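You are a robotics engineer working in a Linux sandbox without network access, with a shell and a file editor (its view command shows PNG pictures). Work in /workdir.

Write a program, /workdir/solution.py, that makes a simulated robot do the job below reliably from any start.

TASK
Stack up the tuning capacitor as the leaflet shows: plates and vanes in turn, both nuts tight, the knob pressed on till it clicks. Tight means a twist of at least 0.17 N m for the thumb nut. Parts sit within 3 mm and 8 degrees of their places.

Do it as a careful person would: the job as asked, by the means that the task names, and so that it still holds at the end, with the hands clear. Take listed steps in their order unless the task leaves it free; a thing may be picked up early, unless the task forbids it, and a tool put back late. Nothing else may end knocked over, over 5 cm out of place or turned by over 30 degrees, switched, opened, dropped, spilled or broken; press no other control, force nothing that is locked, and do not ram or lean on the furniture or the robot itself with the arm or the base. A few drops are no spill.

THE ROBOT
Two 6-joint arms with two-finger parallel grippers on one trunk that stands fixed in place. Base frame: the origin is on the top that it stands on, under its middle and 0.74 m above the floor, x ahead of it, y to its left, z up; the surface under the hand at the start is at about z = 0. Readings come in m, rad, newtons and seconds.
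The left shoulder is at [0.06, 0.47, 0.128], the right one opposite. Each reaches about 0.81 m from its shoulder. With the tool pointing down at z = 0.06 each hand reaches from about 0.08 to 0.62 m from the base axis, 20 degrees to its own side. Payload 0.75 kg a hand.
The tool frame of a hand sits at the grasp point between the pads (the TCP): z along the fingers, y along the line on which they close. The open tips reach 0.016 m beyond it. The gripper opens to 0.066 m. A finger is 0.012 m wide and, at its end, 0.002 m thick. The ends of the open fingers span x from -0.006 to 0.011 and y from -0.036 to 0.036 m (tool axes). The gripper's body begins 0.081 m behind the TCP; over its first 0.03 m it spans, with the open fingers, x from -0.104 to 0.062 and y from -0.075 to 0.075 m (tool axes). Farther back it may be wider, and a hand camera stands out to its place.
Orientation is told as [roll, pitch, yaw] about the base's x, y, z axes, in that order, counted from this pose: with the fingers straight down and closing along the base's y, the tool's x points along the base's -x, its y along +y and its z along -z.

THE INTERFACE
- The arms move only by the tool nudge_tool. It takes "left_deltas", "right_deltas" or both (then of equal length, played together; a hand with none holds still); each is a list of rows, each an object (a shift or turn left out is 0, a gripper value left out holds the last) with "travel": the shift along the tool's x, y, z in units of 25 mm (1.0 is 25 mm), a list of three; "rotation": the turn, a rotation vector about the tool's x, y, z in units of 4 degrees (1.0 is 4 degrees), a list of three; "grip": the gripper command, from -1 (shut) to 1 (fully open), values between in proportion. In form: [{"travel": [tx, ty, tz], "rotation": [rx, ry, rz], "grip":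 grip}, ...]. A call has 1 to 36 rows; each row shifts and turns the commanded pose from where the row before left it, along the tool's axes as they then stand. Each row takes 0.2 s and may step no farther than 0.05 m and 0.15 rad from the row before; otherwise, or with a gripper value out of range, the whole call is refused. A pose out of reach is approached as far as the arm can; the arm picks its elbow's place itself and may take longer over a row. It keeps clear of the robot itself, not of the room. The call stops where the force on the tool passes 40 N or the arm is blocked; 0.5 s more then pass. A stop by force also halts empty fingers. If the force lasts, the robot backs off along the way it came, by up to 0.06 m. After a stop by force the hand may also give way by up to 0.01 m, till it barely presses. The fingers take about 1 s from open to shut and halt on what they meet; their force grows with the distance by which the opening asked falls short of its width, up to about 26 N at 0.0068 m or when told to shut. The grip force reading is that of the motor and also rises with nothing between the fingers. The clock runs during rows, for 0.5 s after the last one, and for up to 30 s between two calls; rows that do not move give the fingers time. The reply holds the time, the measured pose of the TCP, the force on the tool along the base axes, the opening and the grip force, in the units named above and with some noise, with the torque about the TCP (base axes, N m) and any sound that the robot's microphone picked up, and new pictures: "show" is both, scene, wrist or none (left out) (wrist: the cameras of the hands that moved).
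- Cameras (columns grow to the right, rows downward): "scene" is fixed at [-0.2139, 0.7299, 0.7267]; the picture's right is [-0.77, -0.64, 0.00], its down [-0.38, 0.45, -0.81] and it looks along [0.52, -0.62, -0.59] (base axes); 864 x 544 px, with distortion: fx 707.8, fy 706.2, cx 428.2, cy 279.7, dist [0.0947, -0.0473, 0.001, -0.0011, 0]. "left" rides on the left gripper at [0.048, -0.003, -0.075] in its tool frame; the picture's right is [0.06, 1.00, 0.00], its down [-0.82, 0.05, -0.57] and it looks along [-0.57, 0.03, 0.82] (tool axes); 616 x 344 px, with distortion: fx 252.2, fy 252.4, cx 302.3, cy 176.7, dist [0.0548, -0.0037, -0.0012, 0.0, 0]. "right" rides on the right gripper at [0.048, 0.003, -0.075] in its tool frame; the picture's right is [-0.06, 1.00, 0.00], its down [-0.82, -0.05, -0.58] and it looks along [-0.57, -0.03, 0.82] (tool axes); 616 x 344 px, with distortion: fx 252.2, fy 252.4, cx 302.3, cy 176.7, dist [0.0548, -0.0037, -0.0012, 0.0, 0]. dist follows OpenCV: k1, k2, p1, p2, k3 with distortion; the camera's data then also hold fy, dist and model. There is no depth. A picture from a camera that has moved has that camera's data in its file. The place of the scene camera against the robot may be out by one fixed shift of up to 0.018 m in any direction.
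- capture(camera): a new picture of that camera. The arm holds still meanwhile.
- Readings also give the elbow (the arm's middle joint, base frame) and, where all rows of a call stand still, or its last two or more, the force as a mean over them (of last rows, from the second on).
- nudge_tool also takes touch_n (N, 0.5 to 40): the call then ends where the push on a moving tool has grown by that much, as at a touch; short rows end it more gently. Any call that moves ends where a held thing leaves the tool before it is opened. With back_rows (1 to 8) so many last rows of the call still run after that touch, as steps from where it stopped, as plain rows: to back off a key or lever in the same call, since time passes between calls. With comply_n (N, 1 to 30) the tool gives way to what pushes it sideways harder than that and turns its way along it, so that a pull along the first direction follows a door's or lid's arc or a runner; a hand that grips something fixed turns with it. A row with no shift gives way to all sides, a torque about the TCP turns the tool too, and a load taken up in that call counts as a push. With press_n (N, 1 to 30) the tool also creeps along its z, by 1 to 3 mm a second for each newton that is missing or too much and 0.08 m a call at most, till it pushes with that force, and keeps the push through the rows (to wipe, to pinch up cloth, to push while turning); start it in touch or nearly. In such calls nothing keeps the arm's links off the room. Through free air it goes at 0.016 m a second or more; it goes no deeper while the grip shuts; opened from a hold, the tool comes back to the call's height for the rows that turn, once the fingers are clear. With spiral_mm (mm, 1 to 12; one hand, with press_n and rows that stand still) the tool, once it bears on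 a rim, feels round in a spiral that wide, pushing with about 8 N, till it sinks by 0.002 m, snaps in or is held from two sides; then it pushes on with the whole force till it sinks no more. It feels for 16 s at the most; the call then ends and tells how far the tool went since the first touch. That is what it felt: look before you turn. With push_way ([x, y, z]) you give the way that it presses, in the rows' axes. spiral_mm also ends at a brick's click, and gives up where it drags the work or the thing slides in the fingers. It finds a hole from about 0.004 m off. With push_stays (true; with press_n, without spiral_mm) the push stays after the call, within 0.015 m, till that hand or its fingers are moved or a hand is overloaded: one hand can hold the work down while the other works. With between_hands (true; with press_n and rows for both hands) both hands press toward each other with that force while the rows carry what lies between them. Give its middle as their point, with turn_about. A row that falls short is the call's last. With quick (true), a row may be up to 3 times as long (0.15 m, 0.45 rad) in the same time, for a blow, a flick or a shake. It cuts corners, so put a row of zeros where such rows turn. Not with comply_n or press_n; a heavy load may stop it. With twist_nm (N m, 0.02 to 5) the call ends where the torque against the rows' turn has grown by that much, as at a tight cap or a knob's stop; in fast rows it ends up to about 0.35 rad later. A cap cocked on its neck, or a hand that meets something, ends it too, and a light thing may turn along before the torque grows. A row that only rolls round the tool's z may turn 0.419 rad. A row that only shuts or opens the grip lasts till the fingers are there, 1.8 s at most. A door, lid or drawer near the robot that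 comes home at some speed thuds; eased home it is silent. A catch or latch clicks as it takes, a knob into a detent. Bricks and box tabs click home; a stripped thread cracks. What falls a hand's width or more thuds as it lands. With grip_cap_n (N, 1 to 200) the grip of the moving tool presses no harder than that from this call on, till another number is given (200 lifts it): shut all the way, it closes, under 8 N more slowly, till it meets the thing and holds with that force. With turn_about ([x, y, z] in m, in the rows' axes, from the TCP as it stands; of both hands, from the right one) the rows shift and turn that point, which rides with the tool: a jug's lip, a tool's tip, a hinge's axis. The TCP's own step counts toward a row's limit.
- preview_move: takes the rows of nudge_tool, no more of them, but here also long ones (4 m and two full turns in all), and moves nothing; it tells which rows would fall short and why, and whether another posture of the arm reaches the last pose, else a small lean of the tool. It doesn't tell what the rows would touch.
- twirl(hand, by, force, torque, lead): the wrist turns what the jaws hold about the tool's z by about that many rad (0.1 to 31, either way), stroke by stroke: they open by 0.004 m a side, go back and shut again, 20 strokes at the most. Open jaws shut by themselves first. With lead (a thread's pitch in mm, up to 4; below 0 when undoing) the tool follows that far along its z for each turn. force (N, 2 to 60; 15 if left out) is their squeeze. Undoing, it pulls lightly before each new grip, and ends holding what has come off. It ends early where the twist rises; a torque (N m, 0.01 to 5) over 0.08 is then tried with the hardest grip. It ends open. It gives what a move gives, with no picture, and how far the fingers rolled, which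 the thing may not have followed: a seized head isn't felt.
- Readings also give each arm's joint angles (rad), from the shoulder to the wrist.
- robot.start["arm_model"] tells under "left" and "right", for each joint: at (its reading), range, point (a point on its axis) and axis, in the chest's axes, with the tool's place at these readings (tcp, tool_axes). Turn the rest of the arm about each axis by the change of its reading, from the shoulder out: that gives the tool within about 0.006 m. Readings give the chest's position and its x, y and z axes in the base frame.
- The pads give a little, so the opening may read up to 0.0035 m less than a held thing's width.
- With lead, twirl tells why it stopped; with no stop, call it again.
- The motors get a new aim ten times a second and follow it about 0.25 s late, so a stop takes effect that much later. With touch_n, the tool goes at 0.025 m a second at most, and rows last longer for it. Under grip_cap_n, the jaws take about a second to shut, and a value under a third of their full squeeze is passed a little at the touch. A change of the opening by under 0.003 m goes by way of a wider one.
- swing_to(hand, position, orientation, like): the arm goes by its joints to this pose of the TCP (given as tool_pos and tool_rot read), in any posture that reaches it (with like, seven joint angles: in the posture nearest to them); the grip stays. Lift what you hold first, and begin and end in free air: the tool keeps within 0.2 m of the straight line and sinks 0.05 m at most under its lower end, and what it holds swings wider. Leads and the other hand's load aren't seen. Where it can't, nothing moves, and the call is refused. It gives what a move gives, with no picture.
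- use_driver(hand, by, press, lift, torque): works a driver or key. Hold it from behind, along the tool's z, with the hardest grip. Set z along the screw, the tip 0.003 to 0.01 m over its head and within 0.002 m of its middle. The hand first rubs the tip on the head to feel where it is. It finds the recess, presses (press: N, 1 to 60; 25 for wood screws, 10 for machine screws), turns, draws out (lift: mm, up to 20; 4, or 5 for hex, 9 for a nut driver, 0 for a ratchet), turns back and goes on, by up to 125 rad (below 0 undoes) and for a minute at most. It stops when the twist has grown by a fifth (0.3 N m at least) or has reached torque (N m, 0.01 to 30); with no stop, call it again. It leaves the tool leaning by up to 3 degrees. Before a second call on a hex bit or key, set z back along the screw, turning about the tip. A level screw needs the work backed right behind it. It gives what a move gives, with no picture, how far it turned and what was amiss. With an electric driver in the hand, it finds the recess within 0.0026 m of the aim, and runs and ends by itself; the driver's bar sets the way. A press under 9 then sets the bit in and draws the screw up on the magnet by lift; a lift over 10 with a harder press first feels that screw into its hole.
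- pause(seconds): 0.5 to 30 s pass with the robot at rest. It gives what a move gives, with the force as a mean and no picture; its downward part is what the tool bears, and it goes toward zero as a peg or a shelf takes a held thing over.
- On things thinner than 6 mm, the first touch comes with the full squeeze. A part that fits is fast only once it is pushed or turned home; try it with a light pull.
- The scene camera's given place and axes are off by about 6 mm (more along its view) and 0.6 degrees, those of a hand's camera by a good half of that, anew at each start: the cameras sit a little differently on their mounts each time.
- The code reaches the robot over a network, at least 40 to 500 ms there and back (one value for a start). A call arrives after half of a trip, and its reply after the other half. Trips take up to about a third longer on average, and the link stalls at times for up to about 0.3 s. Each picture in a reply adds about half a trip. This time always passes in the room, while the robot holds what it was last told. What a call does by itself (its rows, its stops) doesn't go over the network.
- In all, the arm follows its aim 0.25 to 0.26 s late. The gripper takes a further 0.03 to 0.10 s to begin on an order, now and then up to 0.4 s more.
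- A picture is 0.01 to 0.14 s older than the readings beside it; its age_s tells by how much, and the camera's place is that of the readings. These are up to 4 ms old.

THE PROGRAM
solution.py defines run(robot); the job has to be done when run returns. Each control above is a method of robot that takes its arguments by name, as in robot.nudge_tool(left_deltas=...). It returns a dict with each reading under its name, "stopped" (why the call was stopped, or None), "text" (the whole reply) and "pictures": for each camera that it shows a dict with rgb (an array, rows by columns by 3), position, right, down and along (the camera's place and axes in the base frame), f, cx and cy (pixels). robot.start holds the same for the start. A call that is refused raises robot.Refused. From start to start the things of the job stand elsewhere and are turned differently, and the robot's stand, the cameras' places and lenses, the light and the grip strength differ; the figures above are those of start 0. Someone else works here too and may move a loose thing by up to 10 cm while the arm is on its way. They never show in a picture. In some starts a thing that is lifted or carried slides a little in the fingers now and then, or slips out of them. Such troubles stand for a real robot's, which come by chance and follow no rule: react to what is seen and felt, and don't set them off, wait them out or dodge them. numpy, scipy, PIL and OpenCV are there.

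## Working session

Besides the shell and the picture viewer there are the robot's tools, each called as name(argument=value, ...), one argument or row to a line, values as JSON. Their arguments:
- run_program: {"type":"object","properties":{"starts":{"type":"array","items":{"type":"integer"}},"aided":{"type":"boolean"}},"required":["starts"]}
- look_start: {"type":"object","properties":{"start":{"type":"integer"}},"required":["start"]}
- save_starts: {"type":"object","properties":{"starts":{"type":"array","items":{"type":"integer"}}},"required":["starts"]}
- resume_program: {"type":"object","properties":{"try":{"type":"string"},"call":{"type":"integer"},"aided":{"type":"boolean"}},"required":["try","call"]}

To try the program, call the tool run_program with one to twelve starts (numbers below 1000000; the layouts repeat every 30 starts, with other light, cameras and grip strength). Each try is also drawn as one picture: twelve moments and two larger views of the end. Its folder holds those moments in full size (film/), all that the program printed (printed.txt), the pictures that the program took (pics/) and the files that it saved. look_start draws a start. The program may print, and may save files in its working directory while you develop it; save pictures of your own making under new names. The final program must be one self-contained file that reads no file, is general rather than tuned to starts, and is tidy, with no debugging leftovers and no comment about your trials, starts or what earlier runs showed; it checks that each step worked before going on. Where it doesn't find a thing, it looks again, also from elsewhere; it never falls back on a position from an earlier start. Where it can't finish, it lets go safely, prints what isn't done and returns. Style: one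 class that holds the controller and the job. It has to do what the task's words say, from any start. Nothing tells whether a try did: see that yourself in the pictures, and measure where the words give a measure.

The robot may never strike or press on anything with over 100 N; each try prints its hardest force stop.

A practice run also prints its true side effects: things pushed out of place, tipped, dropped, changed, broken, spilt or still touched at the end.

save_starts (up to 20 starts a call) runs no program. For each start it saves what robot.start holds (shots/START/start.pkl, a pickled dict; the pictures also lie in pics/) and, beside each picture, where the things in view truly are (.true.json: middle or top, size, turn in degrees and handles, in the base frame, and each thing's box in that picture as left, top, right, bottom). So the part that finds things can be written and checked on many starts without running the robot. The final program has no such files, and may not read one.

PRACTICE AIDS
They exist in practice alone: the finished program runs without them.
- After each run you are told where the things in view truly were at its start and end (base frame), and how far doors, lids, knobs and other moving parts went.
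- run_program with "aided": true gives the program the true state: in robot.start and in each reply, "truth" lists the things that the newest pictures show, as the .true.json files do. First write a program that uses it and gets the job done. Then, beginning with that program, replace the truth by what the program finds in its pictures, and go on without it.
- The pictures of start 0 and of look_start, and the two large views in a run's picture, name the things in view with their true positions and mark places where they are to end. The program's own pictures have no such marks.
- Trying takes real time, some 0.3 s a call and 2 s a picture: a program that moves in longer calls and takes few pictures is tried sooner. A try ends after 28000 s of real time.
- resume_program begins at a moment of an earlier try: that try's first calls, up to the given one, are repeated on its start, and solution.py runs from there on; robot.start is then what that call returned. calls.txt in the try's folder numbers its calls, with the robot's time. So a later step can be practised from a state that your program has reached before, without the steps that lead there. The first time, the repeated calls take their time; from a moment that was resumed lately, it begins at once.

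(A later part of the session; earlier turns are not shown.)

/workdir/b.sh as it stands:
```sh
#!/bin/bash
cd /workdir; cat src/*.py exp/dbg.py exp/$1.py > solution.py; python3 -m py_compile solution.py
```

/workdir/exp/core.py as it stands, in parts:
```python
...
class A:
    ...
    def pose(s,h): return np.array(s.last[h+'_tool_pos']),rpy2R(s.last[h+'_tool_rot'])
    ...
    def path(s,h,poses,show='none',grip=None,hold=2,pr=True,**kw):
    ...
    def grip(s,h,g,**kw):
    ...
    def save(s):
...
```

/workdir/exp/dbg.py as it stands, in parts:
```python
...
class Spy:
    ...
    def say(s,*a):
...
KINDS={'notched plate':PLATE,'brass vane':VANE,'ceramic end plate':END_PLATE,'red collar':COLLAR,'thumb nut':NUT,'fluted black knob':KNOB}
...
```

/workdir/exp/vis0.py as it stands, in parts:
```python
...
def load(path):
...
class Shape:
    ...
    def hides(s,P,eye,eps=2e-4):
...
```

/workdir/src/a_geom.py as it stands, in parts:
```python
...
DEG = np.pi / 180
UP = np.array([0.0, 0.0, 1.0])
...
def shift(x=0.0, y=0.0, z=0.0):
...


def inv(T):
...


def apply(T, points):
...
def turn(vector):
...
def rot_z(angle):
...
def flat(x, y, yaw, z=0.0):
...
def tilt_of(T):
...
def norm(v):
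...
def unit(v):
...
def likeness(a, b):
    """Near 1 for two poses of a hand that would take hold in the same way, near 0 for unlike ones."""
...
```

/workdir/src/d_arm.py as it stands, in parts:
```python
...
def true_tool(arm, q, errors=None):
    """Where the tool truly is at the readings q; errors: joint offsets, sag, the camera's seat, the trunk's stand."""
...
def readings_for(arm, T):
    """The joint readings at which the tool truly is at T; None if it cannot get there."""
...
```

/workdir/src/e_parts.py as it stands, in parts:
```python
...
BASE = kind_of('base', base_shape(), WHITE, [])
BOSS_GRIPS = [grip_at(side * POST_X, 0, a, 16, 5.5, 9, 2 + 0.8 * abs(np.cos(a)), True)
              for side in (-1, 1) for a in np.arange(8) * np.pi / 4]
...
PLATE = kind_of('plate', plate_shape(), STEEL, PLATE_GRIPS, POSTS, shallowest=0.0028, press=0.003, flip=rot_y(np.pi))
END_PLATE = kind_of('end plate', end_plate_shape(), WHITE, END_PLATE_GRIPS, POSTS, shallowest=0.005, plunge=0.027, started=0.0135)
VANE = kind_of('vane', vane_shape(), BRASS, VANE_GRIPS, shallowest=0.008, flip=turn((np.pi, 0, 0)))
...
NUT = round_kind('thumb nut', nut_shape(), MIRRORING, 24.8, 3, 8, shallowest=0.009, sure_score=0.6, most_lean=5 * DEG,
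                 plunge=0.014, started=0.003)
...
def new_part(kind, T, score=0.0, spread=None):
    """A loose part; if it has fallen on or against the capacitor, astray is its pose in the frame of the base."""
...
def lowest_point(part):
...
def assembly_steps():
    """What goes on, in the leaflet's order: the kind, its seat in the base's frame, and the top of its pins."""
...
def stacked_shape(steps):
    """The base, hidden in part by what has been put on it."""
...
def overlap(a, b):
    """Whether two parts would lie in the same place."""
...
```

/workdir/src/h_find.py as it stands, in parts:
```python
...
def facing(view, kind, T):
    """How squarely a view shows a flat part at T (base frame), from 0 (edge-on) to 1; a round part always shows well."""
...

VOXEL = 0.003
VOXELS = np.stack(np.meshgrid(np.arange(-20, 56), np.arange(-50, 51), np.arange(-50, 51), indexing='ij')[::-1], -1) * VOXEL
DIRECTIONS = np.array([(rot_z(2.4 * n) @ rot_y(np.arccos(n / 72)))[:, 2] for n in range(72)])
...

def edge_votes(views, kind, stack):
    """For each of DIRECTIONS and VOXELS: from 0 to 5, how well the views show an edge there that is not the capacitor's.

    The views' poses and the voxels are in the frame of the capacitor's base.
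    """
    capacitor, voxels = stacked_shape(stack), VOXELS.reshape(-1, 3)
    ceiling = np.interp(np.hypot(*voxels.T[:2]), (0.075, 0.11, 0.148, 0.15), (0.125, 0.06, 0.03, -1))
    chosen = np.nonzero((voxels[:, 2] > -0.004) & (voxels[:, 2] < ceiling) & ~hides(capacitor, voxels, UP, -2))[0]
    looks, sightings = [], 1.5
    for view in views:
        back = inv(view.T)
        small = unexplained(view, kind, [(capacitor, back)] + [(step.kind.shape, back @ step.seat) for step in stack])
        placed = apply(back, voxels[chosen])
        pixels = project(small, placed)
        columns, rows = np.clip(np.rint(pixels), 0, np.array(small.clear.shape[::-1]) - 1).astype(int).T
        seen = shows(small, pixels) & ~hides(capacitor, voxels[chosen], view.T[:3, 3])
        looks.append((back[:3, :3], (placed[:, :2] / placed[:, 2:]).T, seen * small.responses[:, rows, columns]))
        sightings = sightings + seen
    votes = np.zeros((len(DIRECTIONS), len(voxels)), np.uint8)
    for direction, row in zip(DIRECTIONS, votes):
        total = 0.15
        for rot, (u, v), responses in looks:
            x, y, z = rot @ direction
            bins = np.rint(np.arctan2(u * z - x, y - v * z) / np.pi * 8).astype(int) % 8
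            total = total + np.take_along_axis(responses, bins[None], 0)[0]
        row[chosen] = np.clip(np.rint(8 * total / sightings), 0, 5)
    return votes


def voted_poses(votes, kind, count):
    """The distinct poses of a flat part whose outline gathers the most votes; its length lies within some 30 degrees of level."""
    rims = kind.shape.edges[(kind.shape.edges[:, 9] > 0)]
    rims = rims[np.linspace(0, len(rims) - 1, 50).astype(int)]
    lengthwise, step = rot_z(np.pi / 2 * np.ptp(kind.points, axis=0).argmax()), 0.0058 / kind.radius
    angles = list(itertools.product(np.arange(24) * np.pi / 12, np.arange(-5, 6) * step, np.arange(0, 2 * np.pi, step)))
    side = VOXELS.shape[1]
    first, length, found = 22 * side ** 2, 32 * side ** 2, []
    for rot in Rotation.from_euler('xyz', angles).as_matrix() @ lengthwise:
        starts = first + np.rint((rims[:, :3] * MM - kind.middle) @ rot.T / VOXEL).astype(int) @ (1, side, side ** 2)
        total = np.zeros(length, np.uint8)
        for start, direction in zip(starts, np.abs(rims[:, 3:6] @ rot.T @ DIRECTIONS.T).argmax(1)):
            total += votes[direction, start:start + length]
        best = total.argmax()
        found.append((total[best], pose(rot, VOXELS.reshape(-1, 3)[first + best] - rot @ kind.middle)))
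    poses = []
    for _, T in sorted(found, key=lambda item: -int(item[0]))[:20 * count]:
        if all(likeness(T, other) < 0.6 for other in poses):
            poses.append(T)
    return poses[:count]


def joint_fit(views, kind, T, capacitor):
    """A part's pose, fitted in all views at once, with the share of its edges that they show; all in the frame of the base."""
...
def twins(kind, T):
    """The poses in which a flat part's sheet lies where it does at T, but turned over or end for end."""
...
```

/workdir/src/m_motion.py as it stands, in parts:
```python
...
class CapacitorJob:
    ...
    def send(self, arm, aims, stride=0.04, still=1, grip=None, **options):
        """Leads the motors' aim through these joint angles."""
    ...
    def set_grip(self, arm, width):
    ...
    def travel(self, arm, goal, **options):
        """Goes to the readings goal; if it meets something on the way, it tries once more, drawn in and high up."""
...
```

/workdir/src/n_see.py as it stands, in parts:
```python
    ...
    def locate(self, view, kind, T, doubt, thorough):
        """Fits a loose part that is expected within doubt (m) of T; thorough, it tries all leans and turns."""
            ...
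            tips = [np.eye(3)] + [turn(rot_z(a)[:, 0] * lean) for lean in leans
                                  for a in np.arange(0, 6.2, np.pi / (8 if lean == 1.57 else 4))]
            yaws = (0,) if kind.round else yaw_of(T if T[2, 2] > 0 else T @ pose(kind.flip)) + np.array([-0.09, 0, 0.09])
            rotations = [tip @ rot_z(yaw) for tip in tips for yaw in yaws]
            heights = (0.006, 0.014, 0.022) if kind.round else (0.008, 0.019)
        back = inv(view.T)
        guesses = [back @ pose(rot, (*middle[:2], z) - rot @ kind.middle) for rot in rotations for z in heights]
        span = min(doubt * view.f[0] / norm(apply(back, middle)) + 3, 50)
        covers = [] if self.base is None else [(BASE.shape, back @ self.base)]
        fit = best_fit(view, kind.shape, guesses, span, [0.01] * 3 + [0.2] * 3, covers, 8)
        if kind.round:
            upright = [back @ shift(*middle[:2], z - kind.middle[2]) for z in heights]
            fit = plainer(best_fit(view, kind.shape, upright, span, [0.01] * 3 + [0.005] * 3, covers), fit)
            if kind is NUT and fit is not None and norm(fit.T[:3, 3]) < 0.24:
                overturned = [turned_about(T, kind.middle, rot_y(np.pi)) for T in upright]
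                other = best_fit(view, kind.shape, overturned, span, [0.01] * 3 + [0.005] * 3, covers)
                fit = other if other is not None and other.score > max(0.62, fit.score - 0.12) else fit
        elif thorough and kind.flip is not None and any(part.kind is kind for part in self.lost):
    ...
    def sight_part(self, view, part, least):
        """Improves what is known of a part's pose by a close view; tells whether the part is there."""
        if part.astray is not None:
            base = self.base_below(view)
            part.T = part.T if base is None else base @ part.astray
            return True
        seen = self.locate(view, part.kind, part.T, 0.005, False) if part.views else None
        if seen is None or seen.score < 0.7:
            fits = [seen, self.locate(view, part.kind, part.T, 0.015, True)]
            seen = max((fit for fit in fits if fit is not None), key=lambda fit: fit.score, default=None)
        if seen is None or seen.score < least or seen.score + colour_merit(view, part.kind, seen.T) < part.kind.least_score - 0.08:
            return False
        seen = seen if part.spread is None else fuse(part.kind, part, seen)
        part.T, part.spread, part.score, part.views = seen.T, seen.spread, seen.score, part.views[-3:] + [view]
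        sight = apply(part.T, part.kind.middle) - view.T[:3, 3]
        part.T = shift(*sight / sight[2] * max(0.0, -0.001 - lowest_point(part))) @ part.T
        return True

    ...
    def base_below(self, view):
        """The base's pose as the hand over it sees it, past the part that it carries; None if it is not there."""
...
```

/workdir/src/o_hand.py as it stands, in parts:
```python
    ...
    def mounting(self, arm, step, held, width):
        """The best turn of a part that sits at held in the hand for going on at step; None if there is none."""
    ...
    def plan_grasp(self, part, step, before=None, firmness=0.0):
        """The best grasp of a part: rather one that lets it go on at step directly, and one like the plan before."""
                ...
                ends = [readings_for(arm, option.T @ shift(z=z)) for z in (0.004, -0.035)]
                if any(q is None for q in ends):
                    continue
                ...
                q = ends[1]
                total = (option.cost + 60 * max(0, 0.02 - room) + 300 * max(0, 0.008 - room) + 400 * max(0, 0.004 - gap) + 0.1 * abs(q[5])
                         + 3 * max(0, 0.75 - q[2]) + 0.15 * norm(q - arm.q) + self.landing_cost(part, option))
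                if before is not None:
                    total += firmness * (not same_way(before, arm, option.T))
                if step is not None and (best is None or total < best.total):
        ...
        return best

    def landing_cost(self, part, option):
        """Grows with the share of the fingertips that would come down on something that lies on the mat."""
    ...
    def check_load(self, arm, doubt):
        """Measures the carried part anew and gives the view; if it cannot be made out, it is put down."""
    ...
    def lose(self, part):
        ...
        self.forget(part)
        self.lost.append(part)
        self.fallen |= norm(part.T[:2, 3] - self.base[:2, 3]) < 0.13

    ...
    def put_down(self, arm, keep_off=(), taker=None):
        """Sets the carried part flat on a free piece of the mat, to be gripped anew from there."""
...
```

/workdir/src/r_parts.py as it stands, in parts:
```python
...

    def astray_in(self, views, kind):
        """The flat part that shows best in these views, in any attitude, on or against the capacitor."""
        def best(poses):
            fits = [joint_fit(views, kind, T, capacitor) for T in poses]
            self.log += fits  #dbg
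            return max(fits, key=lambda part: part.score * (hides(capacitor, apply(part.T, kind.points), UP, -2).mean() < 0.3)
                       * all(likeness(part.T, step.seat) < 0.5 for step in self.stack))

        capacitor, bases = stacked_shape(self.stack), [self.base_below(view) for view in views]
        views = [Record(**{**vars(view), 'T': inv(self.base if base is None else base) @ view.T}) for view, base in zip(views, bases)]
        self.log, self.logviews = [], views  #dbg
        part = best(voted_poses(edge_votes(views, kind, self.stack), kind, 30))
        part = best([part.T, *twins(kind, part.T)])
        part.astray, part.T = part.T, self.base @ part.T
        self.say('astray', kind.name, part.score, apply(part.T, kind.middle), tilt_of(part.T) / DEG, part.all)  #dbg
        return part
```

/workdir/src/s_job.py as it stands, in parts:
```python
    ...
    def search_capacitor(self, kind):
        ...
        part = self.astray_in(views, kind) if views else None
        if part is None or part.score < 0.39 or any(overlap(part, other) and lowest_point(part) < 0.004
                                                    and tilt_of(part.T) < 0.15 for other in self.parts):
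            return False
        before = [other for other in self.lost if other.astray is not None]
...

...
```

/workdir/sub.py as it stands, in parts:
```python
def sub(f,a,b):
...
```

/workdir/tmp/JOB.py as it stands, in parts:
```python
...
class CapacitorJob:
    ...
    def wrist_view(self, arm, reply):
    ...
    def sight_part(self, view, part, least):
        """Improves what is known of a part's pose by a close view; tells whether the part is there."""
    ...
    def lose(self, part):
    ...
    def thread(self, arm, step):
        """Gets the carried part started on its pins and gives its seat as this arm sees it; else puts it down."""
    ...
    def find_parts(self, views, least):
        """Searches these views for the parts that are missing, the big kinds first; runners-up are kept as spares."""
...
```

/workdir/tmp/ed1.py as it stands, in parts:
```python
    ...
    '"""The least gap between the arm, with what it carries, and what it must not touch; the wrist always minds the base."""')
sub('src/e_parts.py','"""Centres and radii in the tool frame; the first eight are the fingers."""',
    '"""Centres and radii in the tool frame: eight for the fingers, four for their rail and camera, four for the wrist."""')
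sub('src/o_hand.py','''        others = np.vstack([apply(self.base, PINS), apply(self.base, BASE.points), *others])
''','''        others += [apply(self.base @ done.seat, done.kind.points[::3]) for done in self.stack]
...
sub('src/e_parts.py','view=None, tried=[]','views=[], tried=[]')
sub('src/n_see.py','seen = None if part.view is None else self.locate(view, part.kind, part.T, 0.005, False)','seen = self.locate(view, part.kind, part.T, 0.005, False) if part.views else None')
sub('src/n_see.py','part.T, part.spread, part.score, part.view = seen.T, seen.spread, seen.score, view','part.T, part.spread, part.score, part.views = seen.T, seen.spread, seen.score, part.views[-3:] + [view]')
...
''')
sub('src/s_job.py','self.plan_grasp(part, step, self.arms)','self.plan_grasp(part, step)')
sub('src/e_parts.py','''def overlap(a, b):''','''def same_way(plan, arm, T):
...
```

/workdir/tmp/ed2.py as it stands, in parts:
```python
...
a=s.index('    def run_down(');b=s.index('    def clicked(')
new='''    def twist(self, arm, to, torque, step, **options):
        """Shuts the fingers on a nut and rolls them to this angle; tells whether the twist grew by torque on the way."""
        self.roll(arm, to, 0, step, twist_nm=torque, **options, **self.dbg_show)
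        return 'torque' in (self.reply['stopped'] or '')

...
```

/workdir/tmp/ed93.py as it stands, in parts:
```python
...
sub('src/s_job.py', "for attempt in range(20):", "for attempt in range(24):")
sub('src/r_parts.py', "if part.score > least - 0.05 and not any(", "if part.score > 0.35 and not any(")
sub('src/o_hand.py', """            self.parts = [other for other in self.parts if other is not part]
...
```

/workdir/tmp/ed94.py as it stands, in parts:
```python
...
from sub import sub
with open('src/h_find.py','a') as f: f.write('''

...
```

```bash
cd /workdir; cat > tmp/ed102.py <<'EOF'
import sys; sys.path.insert(0,'/workdir')
from sub import sub
sub('src/e_parts.py',"2 + 0.8 * abs(np.cos(a)), True)","2 + 0.8 * abs(np.cos(a)), True, (0, 2.0))")
f='src/o_hand.py'
sub(f,"""                total = (option.cost + 60 * max(0, 0.02 - room) + 300 * max(0, 0.008 - room) + 400 * max(0, 0.004 - gap) + 0.1 * abs(q[5])
                         + 3 * max(0, 0.75 - q[2]) + 0.15 * norm(q - arm.q) + self.landing_cost(part, option))
""","""                total = (option.cost + 60 * max(0, 0.02 - room) + 300 * max(0, 0.008 - room)
                         + 400 * max(0, 0.004 - gap) + min(4, 1500 * max(0, 0.001 - gap)) * (tilt_of(part.T) > 2)
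                         + 0.1 * abs(q[5]) + 3 * max(0, 0.75 - q[2]) + 0.15 * norm(q - arm.q) + self.landing_cost(part, option))
""")
sub(f,"        self.lost.append(part)\n","        self.lost = [other for other in self.lost if other is not part] + [part]\n")
f='src/n_see.py'
sub(f,"""        if part.astray is not None:
            base = self.base_below(view)
            part.T = part.T if base is None else base @ part.astray
            return True
        seen = self.locate(view, part.kind, part.T, 0.005, False) if part.views else None
""","""        seen = self.locate(view, part.kind, part.T, 0.005, False) if part.views or part.astray is not None else None
        if part.astray is not None and (seen is None or seen.score < 0.7 or facing(view, part.kind, seen.T) < 0.5):
            base = self.base_below(view)
            part.T = part.T if base is None else base @ part.astray
            return True
""")
sub(f,"        covers = [] if self.base is None else [(BASE.shape, back @ self.base)]\n",
"        covers = [(stacked_shape(self.stack) if norm(middle - self.base[:3, 3]) < 0.12 else BASE.shape, back @ self.base)]\n")
s=open('src/r_parts.py').read()
s=s[:s.index('    def astray_in')]+'''    def astray_in(self, views, kind):
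        """A flat part that these views show in any attitude, rather on the capacitor than beside it; None if there is none."""
        def merit(part):
            covered = hides(capacitor, apply(part.T, kind.points), UP, -2).mean()
            if covered > 0.3 or any(likeness(part.T, twin) > 0.5 for T in known for twin in (T, *twins(kind, T))):
                return 0.0
            return part.score + 0.3 * (part.score > ASTRAY_SCORE and apply(part.T, kind.middle)[2] > 0.016)

        capacitor, bases = stacked_shape(self.stack), [self.base_below(view) for view in views]
        views = [Record(**{**vars(view), 'T': inv(self.base if base is None else base) @ view.T})
                 for view, base in zip(views, bases)]
        others = [(step.kind, step.seat) for step in self.stack] + [(part.kind, inv(self.base) @ part.T) for part in self.parts]
        known = [T for other, T in others if other is kind]
        poses = voted_poses(edge_votes(views, kind, capacitor, [(other.shape, T) for other, T in others]), kind, 30)
        part = max((joint_fit(views, kind, T, capacitor) for T in poses), key=merit)
        part = max((part, *(joint_fit(views, kind, T, capacitor) for T in twins(kind, part.T))), key=merit)
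        self.say('astray', kind.name, part.score, merit(part), apply(self.base @ part.T, kind.middle), tilt_of(part.T) / DEG, part.all)  #dbg
        if merit(part) < ASTRAY_SCORE:
            return None
        part.astray, part.T = part.T, self.base @ part.T
        return part
'''
open('src/r_parts.py','w').write(s)
f='src/h_find.py'
sub(f,"def edge_votes(views, kind, stack):","def edge_votes(views, kind, capacitor, others):")
sub(f,"show an edge there that is not the capacitor's.\n\n    The views' poses and the voxels are in the frame of the capacitor's base.",
"show an edge of this kind there.\n\n    The edges of the capacitor and of the other shapes do not count. All poses are in the frame of the capacitor's base.")
sub(f,"    capacitor, voxels = stacked_shape(stack), VOXELS.reshape(-1, 3)\n","    voxels = VOXELS.reshape(-1, 3)\n")
sub(f,"[(step.kind.shape, back @ step.seat) for step in stack]","[(shape, back @ T) for shape, T in others]")
sub(f,"VOXEL = 0.003\n","VOXEL, ASTRAY_SCORE = 0.003, 0.39\n")
sub(f,"""        best = total.argmax()
        found.append((total[best], pose(rot, VOXELS.reshape(-1, 3)[first + best] - rot @ kind.middle)))
    poses = []
    for _, T in sorted(found, key=lambda item: -int(item[0]))[:20 * count]:
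        if all(likeness(T, other) < 0.6 for other in poses):
            poses.append(T)
    return poses[:count]
""","""        for group, best in zip(found, (total[:low].argmax(), low + total[low:].argmax())):
            group.append((int(total[best]), pose(rot, VOXELS.reshape(-1, 3)[first + best] - rot @ kind.middle)))
    poses = []
    for group, most in zip(found, (count // 3, count)):
        for _, T in sorted(group, key=lambda item: -item[0])[:20 * count]:
            if len(poses) < most and all(likeness(T, other) < 0.6 for other in poses):
                poses.append(T)
    return poses
""")
sub(f,"    first, length, found = 22 * side ** 2, 32 * side ** 2, []\n","    first, low, length, found = 22 * side ** 2, 4 * side ** 2, 30 * side ** 2, ([], [])\n")
sub(f,'''    """The distinct poses of a flat part whose outline gathers the most votes; its length lies within some 30 degrees of level."""''',
'''    """The distinct poses, some on the mat and most above it, in which a flat part's outline gathers the most votes."""''')
f='src/s_job.py'
sub(f,"""        if part is None or part.score < 0.39 or any(overlap(part, other) and lowest_point(part) < 0.004
                                                    and tilt_of(part.T) < 0.15 for other in self.parts):
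""","        if part is None:\n")
sub('src/r_parts.py',"others]), kind, 30)","others]), kind, 40)")
EOF
python3 tmp/ed102.py; cat > exp/drop.py <<'EOF'
CapacitorJob.nut_truth=lambda j,s:None;CapacitorJob.stack_truth=lambda j:None;CapacitorJob.dbg_show={}
def run(robot):
    import traceback
    spy=Spy(robot);j=CapacitorJob(spy);spy.job=j;spy.cap=1300
    seed=int(abs(robot.start['left_tool_pos'][0]*1e4+robot.start['right_tool_pos'][1]*1e4));rng=np.random.default_rng(seed)
    first=seed%3;done=set();thread=j.thread;j.say('FIRST',first)
    mode={n:('flip' if rng.random()<(.6 if n%2 else .3) else 'drop') for n in range(first,8)};mode[8]='drop'
    def faulty(arm,step):
        n=len(j.stack);m=j.mounting(arm,step,arm.load.T,arm.load.width)
        if mode.get(n)!='drop' or m is None or n in done: return thread(arm,step)
        done.add(n)
        T=j.base@step.seat@pose(rot_z(m.angle))@shift(z=step.mouth-step.seat[2,3]+.025)@inv(arm.load.T)
        way=unit((true_tool(arm,arm.q)-T)[:3,3]*(1,1,0))*rng.choice([.005,.01,.02])
        if step.kind is PLATE: way=j.base[:3,:3]@np.array([rng.uniform(-.006,.006),rng.choice([-.005,-.009]),0])
        q=readings_for(arm,shift(*way)@T)
        if q is None: return thread(arm,step)
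        j.travel(arm,q);w=arm.width;j.say('INJECT',step.kind.name,way*1e3)
        j.set_grip(arm,w+.005);j.set_grip(arm,0)
        j.send(arm,[],still=2,show='wrist');j.check_load(arm,.002)
        return thread(arm,step)
    j.thread=faulty
    pick=j.pick
    def flipping(part,step=None):
        n=len(j.stack)
        if step is None or mode.get(n)!='flip' or n in done: return pick(part,step)
        done.add(n);options=j.grasp_options
        j.grasp_options=lambda p:[o for o in options(p) if o.T[2,0]>.6 and not o.grip.on_part]
        try:
            if j.plan_grasp(part,None) is None: return None
            arm=pick(part,None)
        finally: j.grasp_options=options
        if arm:
            j.say('INJECT flip',part.kind.name);ghost=new_part(part.kind,np.eye(4));j.lost.append(ghost)
            arm.load.T=twins(part.kind,arm.load.T)[part.kind is PLATE];j.put_down(arm);j.parts[-1].failures=-20
    j.pick=flipping
    astray=j.astray_in
    def told(views,kind):
        p=astray(views,kind)
        T={tuple(t['centre']):t for r in spy.log[-len(views)-1:] for t in r.get('truth') or [] if KINDS.get(t['name']) is kind and norm(np.subtract(t['centre'][:2],j.base[:2,3]))<.15}
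        j.say('TRUE',[(np.array(c),t['tilt']) for c,t in T.items() if t['tilt']>2 or c[2]<.02]);return p
    j.astray_in=told
    try: j.run()
    except BaseException: j.say(traceback.format_exc()[-300:])
    finally: spy.save()
EOF
./b.sh drop; ls runs/*/pics 2>/dev/null | grep -c png; ls shots | head -3; ls shots/0/pics | head
```

```text
1
0
1
10
000_left.json
000_left.png
000_left.true.json
000_right.json
000_right.png
000_right.true.json
000_scene.json
000_scene.png
000_scene.true.json
```

```bash
cd /workdir; cat > tmp/t35.py <<'EOF'
exec(open('tmp/v.py').read())
st=pickle.load(open('shots/0/start.pkl','rb'));CapacitorJob.say=lambda s,*a:print(*a) if a[0] in('astray','grasp') else None
j=CapacitorJob(Record(start=st));S=assembly_steps();j.stack=S[:2];j.base=flat(.3,.35,0);j.leaflet=flat(.6,0,0);j.mat[:]=True
V=[j.wrist_view(a,st) for a in j.arms];j.parts=[new_part(PLATE,flat(.3,.2,0)),new_part(NUT,flat(.2,.3,0))]
for kind in (PLATE,END_PLATE):
    t=time.process_time();p=j.astray_in(V,kind);print(p is None,time.process_time()-t)
for kind in (PLATE,VANE,END_PLATE):
    p=new_part(kind,j.base@pose(turn((1.5,0,0)),(0,0,.08)));p.astray=inv(j.base)@p.T;print(j.sight_part(V[0],p,.45));j.plan_grasp(p,S[2]);j.lose(p);j.lose(p)
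    print(len(j.lost),j.fallen,[round(tilt_of(T),2) for T in twins(kind,np.eye(4))])
j.find_parts(V,.5);print([(p.kind.name,round(p.score,2)) for p in j.parts])
EOF
python3 tmp/t35.py 2>&1 | tail -20 | cut -c1-250
```

```text
astray plate 0.3944174756653457 0.6944174756653456 [0.3776 0.3772 0.0435] 104.3179999459114 [(0.69, 161), (0.0, 0)]
False 11.672638328000001
astray end plate 0.33549509425791907 0.33549509425791907 [0.3857 0.295  0.0381] 83.24437067315277 [(0.53, 204), (0.0, 0)]
True 9.60132497
True
grasp left 36 3.11 7.29 4.056330730376507
1 True [np.float64(3.14), np.float64(3.14), np.float64(0.0)]
True
grasp left 9 3.04 7.29 55.94366926962349
2 True [np.float64(3.14), np.float64(3.14), np.float64(0.0)]
True
grasp left 24 3.11 7.29 4.056330730376507
3 True [np.float64(3.14), np.float64(3.14), np.float64(0.0)]
[('plate', 0.0), ('thumb nut', 0.0), ('end plate', np.float64(0.56)), ('plate', np.float64(0.87)), ('vane', np.float64(0.98)), ('vane', np.float64(0.97)), ('thumb nut', np.float64(0.6))]
```

run_program(
  starts=[332,335,339,344,351,358,343,359],
  aided=true,
)

```text
start 332: the program ran to its end; ended at 1301 s after 403 calls; force stops 0; side effects: none; picture: runs/032_start332/film.png
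truly, at the start (base frame, m): capacitor base middle [0.378, 0.002, 0.051], turned -164.0 degrees; notched plate middle [0.337, 0.329, 0.02], turned -88.0 degrees; notched plate middle [0.167, 0.362, 0.006], turned -93.0 degrees; notched plate middle [0.279, 0.121, 0.006], turned 1.0 degrees; notched plate middle [0.43, 0.383, 0.019], turned 134.0 degrees; ceramic end plate middle [0.296, 0.216, 0.02], turned 12.0 degrees; brass vane middle [0.373, -0.148, 0.015], turned -1.0 degrees; brass vane middle [0.32, -0.386, 0.016], turned 97.0 degrees; brass vane middle [0.195, -0.042, 0.006], turned 77.0 degrees; brass vane middle [0.405, -0.377, 0.015], turned -4.0 degrees; red collar middle [0.347, -0.231, 0.014], turned 176.0 degrees; thumb nut middle [0.509, -0.258, 0.008], turned -61.0 degrees; thumb nut middle [0.149, 0.116, 0.007], turned -134.0 degrees; fluted black knob middle [0.154, -0.306, 0.01], turned -81.0 degrees; vane board middle [0.36, -0.267, 0.005], turned -90.0 degrees; blue test lead middle [0.369, -0.46, 0.003]
truly, at the end (base frame, m): capacitor base middle [0.264, -0.007, 0.051], turned -163.0 degrees; notched plate middle [0.269, -0.02, 0.064], turned -163.0 degrees; notched plate middle [0.269, -0.02, 0.053], turned -163.0 degrees; notched plate middle [0.269, -0.02, 0.041], turned -163.0 degrees; notched plate middle [0.269, -0.02, 0.029], turned -163.0 degrees; ceramic end plate middle [0.296, 0.217, 0.02], turned 12.0 degrees; brass vane middle [0.247, 0.001, 0.029], turned -164.0 degrees; brass vane middle [0.24, -0.012, 0.076], turned 64.0 degrees; brass vane middle [0.248, 0.001, 0.053], turned -163.0 degrees; brass vane middle [0.248, 0.001, 0.041], turned -163.0 degrees; red collar middle [0.348, -0.231, 0.014], turned 176.0 degrees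; thumb nut middle [0.51, -0.258, 0.008], turned -62.0 degrees; thumb nut middle [0.149, 0.116, 0.007], turned -134.0 degrees; fluted black knob middle [0.154, -0.306, 0.01], turned -81.0 degrees; yellow plug middle [0.246, 0.443, 0.007], turned -90.0 degrees; yellow test lead middle [0.37, 0.47, 0.003]

start 335: the program ran to its end; ended at 1303 s after 382 calls; force stops 3, the hardest at 50 N; side effects: none; picture: runs/032_start335/film.png
truly, at the start (base frame, m): capacitor base middle [0.367, 0.095, 0.051], turned -93.0 degrees; notched plate middle [0.189, 0.373, 0.02], turned 65.0 degrees; notched plate middle [0.149, -0.021, 0.006], turned -130.0 degrees; notched plate middle [0.164, 0.13, 0.006], turned -110.0 degrees; notched plate middle [0.442, 0.375, 0.016], turned 44.0 degrees; ceramic end plate middle [0.367, 0.267, 0.02], turned -1.0 degrees; brass vane middle [0.52, -0.252, 0.006], turned 1.0 degrees; brass vane middle [0.412, -0.311, 0.015], turned 151.0 degrees; brass vane middle [0.117, -0.24, 0.006], turned -53.0 degrees; brass vane middle [0.404, -0.063, 0.006], turned 157.0 degrees; red collar middle [0.381, -0.229, 0.014], turned -166.0 degrees; thumb nut middle [0.254, 0.102, 0.007], turned 146.0 degrees; thumb nut middle [0.13, -0.167, 0.007], turned 179.0 degrees; fluted black knob middle [0.244, -0.036, 0.01], turned -84.0 degrees; vane board middle [0.32, -0.21, 0.005], turned -90.0 degrees; leaflet middle [0.581, 0.066, 0.133], turned -91.0 degrees
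truly, at the end (base frame, m): capacitor base middle [0.329, 0.011, 0.051], turned -93.0 degrees; notched plate middle [0.189, 0.373, 0.02], turned 65.0 degrees; notched plate middle [0.325, 0.01, 0.052], turned -88.0 degrees; notched plate middle [0.473, -0.479, 0.006], turned -119.0 degrees; notched plate middle [0.343, 0.01, 0.029], turned -93.0 degrees; ceramic end plate middle [0.367, 0.267, 0.02], turned -1.0 degrees; brass vane middle [0.316, -0.003, 0.029], turned -93.0 degrees; brass vane middle [0.412, -0.311, 0.015], turned 151.0 degrees; brass vane middle [0.117, -0.24, 0.006], turned -53.0 degrees; brass vane middle [0.515, -0.362, 0.006], turned 120.0 degrees; red collar middle [0.381, -0.229, 0.014], turned -166.0 degrees; thumb nut middle [0.254, 0.102, 0.007], turned 146.0 degrees; thumb nut middle [0.13, -0.167, 0.007], turned 179.0 degrees; fluted black knob middle [0.244, -0.036, 0.01], turned -84.0 degrees; plate board middle [0.297, 0.343, 0.008], turned -91.0 degrees; leaflet middle [0.581, 0.066, 0.133], turned -91.0 degrees

start 339: the program ran to its end; ended at 1303 s after 368 calls; force stops 1, the hardest at 40 N; side effects: none; picture: runs/032_start339/film.png
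truly, at the start (base frame, m): capacitor base middle [0.182, -0.044, 0.051], turned 89.0 degrees; notched plate middle [0.299, 0.349, 0.022], turned 0.0 degrees; notched plate middle [0.376, 0.448, 0.011], turned 80.0 degrees; notched plate middle [0.45, 0.225, 0.021], turned 133.0 degrees; notched plate middle [0.193, 0.33, 0.006], turned -94.0 degrees; ceramic end plate middle [0.181, 0.198, 0.004], turned -92.0 degrees; brass vane middle [0.267, -0.281, 0.015], turned -119.0 degrees; brass vane middle [0.471, -0.337, 0.015], turned 22.0 degrees; brass vane middle [0.468, -0.082, 0.006], turned -77.0 degrees; brass vane middle [0.363, -0.284, 0.015], turned 179.0 degrees; red collar middle [0.36, 0.003, 0.005], turned 37.0 degrees; thumb nut middle [0.448, 0.071, 0.007], turned 86.0 degrees; thumb nut middle [0.173, -0.394, 0.007], turned -157.0 degrees; fluted black knob middle [0.37, -0.389, 0.019], turned -162.0 degrees; yellow test lead middle [0.37, 0.47, 0.003]; red test lead middle [0.369, 0.58, 0.003]
truly, at the end (base frame, m): capacitor base middle [0.184, -0.047, 0.051], turned 87.0 degrees; notched plate middle [0.17, -0.046, 0.029], turned 87.0 degrees; notched plate middle [0.17, -0.046, 0.041], turned 87.0 degrees; notched plate middle [0.104, -0.219, 0.006], turned -147.0 degrees; notched plate middle [0.17, -0.047, 0.053], turned 87.0 degrees; ceramic end plate middle [0.181, 0.198, 0.004], turned -92.0 degrees; brass vane middle [0.197, -0.034, 0.029], turned 87.0 degrees; brass vane middle [0.541, -0.39, 0.026], turned -128.0 degrees; brass vane middle [0.197, -0.034, 0.041], turned 86.0 degrees; brass vane middle [0.386, -0.092, 0.006], turned 109.0 degrees; red collar middle [0.36, 0.003, 0.005], turned 37.0 degrees; thumb nut middle [0.448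, 0.071, 0.007], turned 86.0 degrees; thumb nut middle [0.173, -0.394, 0.007], turned -157.0 degrees; fluted black knob middle [0.37, -0.388, 0.019], turned -162.0 degrees; yellow plug middle [0.246, 0.443, 0.007], turned -90.0 degrees; yellow test lead middle [0.37, 0.47, 0.003]

start 344: the program ran to its end; ended at 1312 s after 365 calls; force stops 0; side effects: none; picture: runs/032_start344/film.png
truly, at the start (base frame, m): capacitor base middle [0.359, -0.009, 0.051], turned -90.0 degrees; notched plate middle [0.214, 0.389, 0.013], turned -94.0 degrees; notched plate middle [0.189, -0.025, 0.006], turned 149.0 degrees; notched plate middle [0.326, 0.439, 0.01], turned -153.0 degrees; notched plate middle [0.426, 0.221, 0.021], turned -144.0 degrees; ceramic end plate middle [0.181, 0.183, 0.012], turned -33.0 degrees; brass vane middle [0.336, -0.33, 0.015], turned -81.0 degrees; brass vane middle [0.491, -0.315, 0.015], turned 52.0 degrees; brass vane middle [0.335, -0.22, 0.015], turned 109.0 degrees; brass vane middle [0.157, -0.262, 0.006], turned -14.0 degrees; red collar middle [0.275, -0.419, 0.005], turned -33.0 degrees; thumb nut middle [0.32, -0.145, 0.016], turned -19.0 degrees; thumb nut middle [0.471, -0.049, 0.007], turned -37.0 degrees; fluted black knob middle [0.495, -0.126, 0.015], turned 29.0 degrees; plate board middle [0.37, 0.268, 0.008], turned -93.0 degrees; vane board middle [0.37, -0.26, 0.005], turned -90.0 degrees
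truly, at the end (base frame, m): capacitor base middle [0.349, -0.012, 0.051], turned -90.0 degrees; notched plate middle [0.363, -0.011, 0.053], turned -90.0 degrees; notched plate middle [0.363, -0.011, 0.029], turned -90.0 degrees; notched plate middle [0.363, -0.012, 0.065], turned -90.0 degrees; notched plate middle [0.363, -0.011, 0.041], turned -90.0 degrees; ceramic end plate middle [0.181, 0.183, 0.012], turned -33.0 degrees; brass vane middle [0.337, -0.025, 0.041], turned -89.0 degrees; brass vane middle [0.337, -0.025, 0.053], turned -90.0 degrees; brass vane middle [0.247, -0.127, 0.007], turned -128.0 degrees; brass vane middle [0.337, -0.025, 0.029], turned -90.0 degrees; red collar middle [0.275, -0.419, 0.005], turned -33.0 degrees; thumb nut middle [0.32, -0.145, 0.016], turned -19.0 degrees; thumb nut middle [0.471, -0.049, 0.007], turned -37.0 degrees; fluted black knob middle [0.495, -0.126, 0.015], turned 29.0 degrees; yellow plug middle [0.245, 0.444, 0.007], turned -89.0 degrees; yellow test lead middle [0.369, 0.471, 0.003]

start 351: the program ran to its end; ended at 1305 s after 328 calls; force stops 0; side effects: tc plate is still touched; picture: runs/032_start351/film.png
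truly, at the start (base frame, m): capacitor base middle [0.373, 0.009, 0.051], turned -117.0 degrees; notched plate middle [0.219, 0.326, 0.015], turned 25.0 degrees; notched plate middle [0.188, 0.101, 0.006], turned -60.0 degrees; notched plate middle [0.299, 0.197, 0.022], turned 0.0 degrees; notched plate middle [0.456, 0.341, 0.021], turned -138.0 degrees; ceramic end plate middle [0.305, 0.426, 0.013], turned 0.0 degrees; brass vane middle [0.418, -0.13, 0.01], turned 89.0 degrees; brass vane middle [0.565, -0.289, 0.006], turned 63.0 degrees; brass vane middle [0.164, -0.228, 0.006], turned -109.0 degrees; brass vane middle [0.344, -0.237, 0.015], turned 40.0 degrees; red collar middle [0.173, -0.079, 0.005], turned -89.0 degrees; thumb nut middle [0.325, -0.124, 0.007], turned 67.0 degrees; thumb nut middle [0.268, -0.379, 0.016], turned 129.0 degrees; fluted black knob middle [0.468, -0.386, 0.017], turned -83.0 degrees; plate board middle [0.37, 0.277, 0.008], turned -90.0 degrees; vane board middle [0.37, -0.26, 0.005], turned -90.0 degrees
truly, at the end (base frame, m): capacitor base middle [0.277, -0.037, 0.051], turned -110.0 degrees; notched plate middle [0.323, -0.006, 0.129], turned -101.0 degrees; notched plate middle [0.289, -0.041, 0.029], turned -109.0 degrees; notched plate middle [0.546, -0.471, 0.006], turned 150.0 degrees; notched plate middle [0.257, -0.08, 0.032], turned -152.0 degrees; ceramic end plate middle [0.305, 0.426, 0.013], turned 0.0 degrees; brass vane middle [0.414, -0.126, 0.006], turned 82.0 degrees; brass vane middle [0.261, -0.046, 0.041], turned -109.0 degrees; brass vane middle [0.169, -0.105, 0.01], turned 18.0 degrees; brass vane middle [0.26, -0.046, 0.029], turned -111.0 degrees; red collar middle [0.178, -0.077,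 0.005], turned -91.0 degrees; thumb nut middle [0.306, -0.145, 0.007], turned 108.0 degrees; thumb nut middle [0.272, -0.399, 0.016], turned 132.0 degrees; fluted black knob middle [0.472, -0.397, 0.017], turned -81.0 degrees; plate board middle [0.368, 0.278, 0.008], turned -90.0 degrees; blue plug middle [0.246, -0.432, 0.007], turned -90.0 degrees

start 358: the program ran to its end; ended at 1301 s after 341 calls; force stops 0; side effects: none; picture: runs/032_start358/film.png
truly, at the start (base frame, m): capacitor base middle [0.335, -0.047, 0.051], turned -10.0 degrees; notched plate middle [0.226, 0.19, 0.018], turned -155.0 degrees; notched plate middle [0.121, 0.127, 0.006], turned -95.0 degrees; notched plate middle [0.467, 0.31, 0.01], turned 94.0 degrees; ceramic end plate middle [0.394, 0.144, 0.019], turned 115.0 degrees; brass vane middle [0.192, -0.105, 0.006], turned 171.0 degrees; brass vane middle [0.445, -0.433, 0.015], turned -75.0 degrees; brass vane middle [0.255, -0.351, 0.015], turned -136.0 degrees; brass vane middle [0.529, -0.337, 0.006], turned 56.0 degrees; red collar middle [0.366, -0.181, 0.009], turned 0.0 degrees; thumb nut middle [0.187, -0.181, 0.008], turned -144.0 degrees; thumb nut middle [0.332, -0.346, 0.016], turned -155.0 degrees; fluted black knob middle [0.126, -0.258, 0.01], turned -146.0 degrees; vane board middle [0.32, -0.31, 0.005], turned -90.0 degrees; blue test lead middle [0.319, -0.51, 0.003]; plate board middle [0.317, 0.232, 0.008], turned -89.0 degrees
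truly, at the end (base frame, m): capacitor base middle [0.32, -0.037, 0.051], turned -18.0 degrees; notched plate middle [0.324, -0.024, 0.053], turned -18.0 degrees; notched plate middle [0.324, -0.023, 0.029], turned -18.0 degrees; notched plate middle [0.506, -0.486, 0.006], turned 0.0 degrees; notched plate middle [0.324, -0.023, 0.041], turned -18.0 degrees; ceramic end plate middle [0.393, 0.144, 0.019], turned 115.0 degrees; brass vane middle [0.33, -0.052, 0.041], turned -19.0 degrees; brass vane middle [0.517, -0.276, 0.006], turned 34.0 degrees; brass vane middle [0.092, -0.189, 0.006], turned -127.0 degrees; brass vane middle [0.33, -0.052, 0.029], turned -18.0 degrees; red collar middle [0.366, -0.181, 0.009], turned 0.0 degrees; thumb nut middle [0.187, -0.181, 0.008], turned -144.0 degrees; thumb nut middle [0.332, -0.346, 0.016], turned -155.0 degrees; fluted black knob middle [0.126, -0.258, 0.01], turned -146.0 degrees; vane board middle [0.32, -0.31, 0.005], turned -90.0 degrees; leaflet middle [0.583, -0.04, 0.133], turned -93.0 degrees

start 343: the program ran to its end; ended at 1303 s after 367 calls; force stops 0; side effects: none; picture: runs/032_start343/film.png
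truly, at the start (base frame, m): capacitor base middle [0.35, 0.005, 0.051], turned -90.0 degrees; notched plate middle [0.412, 0.436, 0.008], turned -21.0 degrees; notched plate middle [0.182, 0.064, 0.006], turned -175.0 degrees; notched plate middle [0.201, 0.149, 0.01], turned -24.0 degrees; notched plate middle [0.277, 0.356, 0.019], turned 5.0 degrees; ceramic end plate middle [0.385, 0.167, 0.02], turned 123.0 degrees; brass vane middle [0.471, -0.12, 0.007], turned -133.0 degrees; brass vane middle [0.219, -0.207, 0.01], turned 87.0 degrees; brass vane middle [0.318, -0.301, 0.015], turned -86.0 degrees; brass vane middle [0.048, -0.29, 0.006], turned -135.0 degrees; red collar middle [0.377, -0.123, 0.005], turned 41.0 degrees; thumb nut middle [0.168, -0.042, 0.007], turned -137.0 degrees; thumb nut middle [0.2, -0.133, 0.007], turned 78.0 degrees; fluted black knob middle [0.272, -0.127, 0.015], turned -15.0 degrees; vane board middle [0.37, -0.26, 0.005], turned -90.0 degrees; plate board middle [0.37, 0.27, 0.008], turned -90.0 degrees
truly, at the end (base frame, m): capacitor base middle [0.351, -0.008, 0.051], turned -93.0 degrees; notched plate middle [0.365, -0.008, 0.041], turned -93.0 degrees; notched plate middle [0.365, -0.008, 0.053], turned -93.0 degrees; notched plate middle [0.344, -0.009, 0.077], turned -94.0 degrees; notched plate middle [0.365, -0.008, 0.029], turned -93.0 degrees; ceramic end plate middle [0.385, 0.167, 0.02], turned 123.0 degrees; brass vane middle [0.185, -0.015, 0.006], turned 93.0 degrees; brass vane middle [0.338, -0.021, 0.053], turned -93.0 degrees; brass vane middle [0.339, -0.021, 0.029], turned -93.0 degrees; brass vane middle [0.339, -0.021, 0.041], turned -92.0 degrees; red collar middle [0.377, -0.123, 0.005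], turned 41.0 degrees; thumb nut middle [0.17, -0.047, 0.007], turned -137.0 degrees; thumb nut middle [0.2, -0.133, 0.007], turned 78.0 degrees; fluted black knob middle [0.272, -0.128, 0.015], turned -15.0 degrees; vane board middle [0.37, -0.26, 0.005], turned -90.0 degrees; yellow plug middle [0.246, 0.443, 0.007], turned -90.0 degrees

start 359: the program ran to its end; ended at 926 s after 240 calls; force stops 0; side effects: none; picture: runs/032_start359/film.png
truly, at the start (base frame, m): capacitor base middle [0.149, 0.034, 0.051], turned 73.0 degrees; notched plate middle [0.283, 0.427, 0.019], turned -31.0 degrees; notched plate middle [0.306, -0.006, 0.006], turned -143.0 degrees; notched plate middle [0.177, 0.228, 0.016], turned 14.0 degrees; notched plate middle [0.458, 0.448, 0.012], turned 130.0 degrees; ceramic end plate middle [0.356, 0.261, 0.019], turned -95.0 degrees; brass vane middle [0.4, 0.124, 0.006], turned 114.0 degrees; brass vane middle [0.502, -0.237, 0.006], turned -101.0 degrees; brass vane middle [0.284, -0.169, 0.015], turned 152.0 degrees; brass vane middle [0.249, -0.312, 0.015], turned -15.0 degrees; red collar middle [0.36, -0.007, 0.005], turned -40.0 degrees; thumb nut middle [0.394, -0.338, 0.011], turned -172.0 degrees; thumb nut middle [0.146, -0.226, 0.007], turned -42.0 degrees; fluted black knob middle [0.113, -0.121, 0.01], turned 126.0 degrees; vane board middle [0.32, -0.21, 0.005], turned -90.0 degrees; leaflet middle [0.58, 0.055, 0.133], turned -90.0 degrees
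truly, at the end (base frame, m): capacitor base middle [0.179, 0.008, 0.051], turned 62.0 degrees; notched plate middle [0.168, 0.014, 0.029], turned 62.0 degrees; notched plate middle [0.306, -0.006, 0.006], turned -143.0 degrees; notched plate middle [0.042, -0.21, 0.006], turned 31.0 degrees; notched plate middle [0.461, 0.45, 0.012], turned 132.0 degrees; ceramic end plate middle [0.36, 0.261, 0.019], turned -95.0 degrees; brass vane middle [0.4, 0.124, 0.006], turned 114.0 degrees; brass vane middle [0.502, -0.237, 0.006], turned -101.0 degrees; brass vane middle [0.284, -0.171, 0.015], turned 152.0 degrees; brass vane middle [0.13, -0.129, 0.012], turned -118.0 degrees; red collar middle [0.36, -0.007, 0.005], turned -40.0 degrees; thumb nut middle [0.395, -0.338, 0.011], turned -174.0 degrees; thumb nut middle [0.146, -0.226, 0.007], turned -42.0 degrees; fluted black knob middle [0.096, -0.152, 0.01], turned 70.0 degrees; blue test lead middle [0.319, -0.41, 0.003]; plate board middle [0.324, 0.32, 0.008], turned -90.0 degrees
Not done: the vane could not be put on; still to go on: vane, plate, vane, plate, vane, plate, vane, end plate, collar, thumb nut, thumb nut, knob
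```

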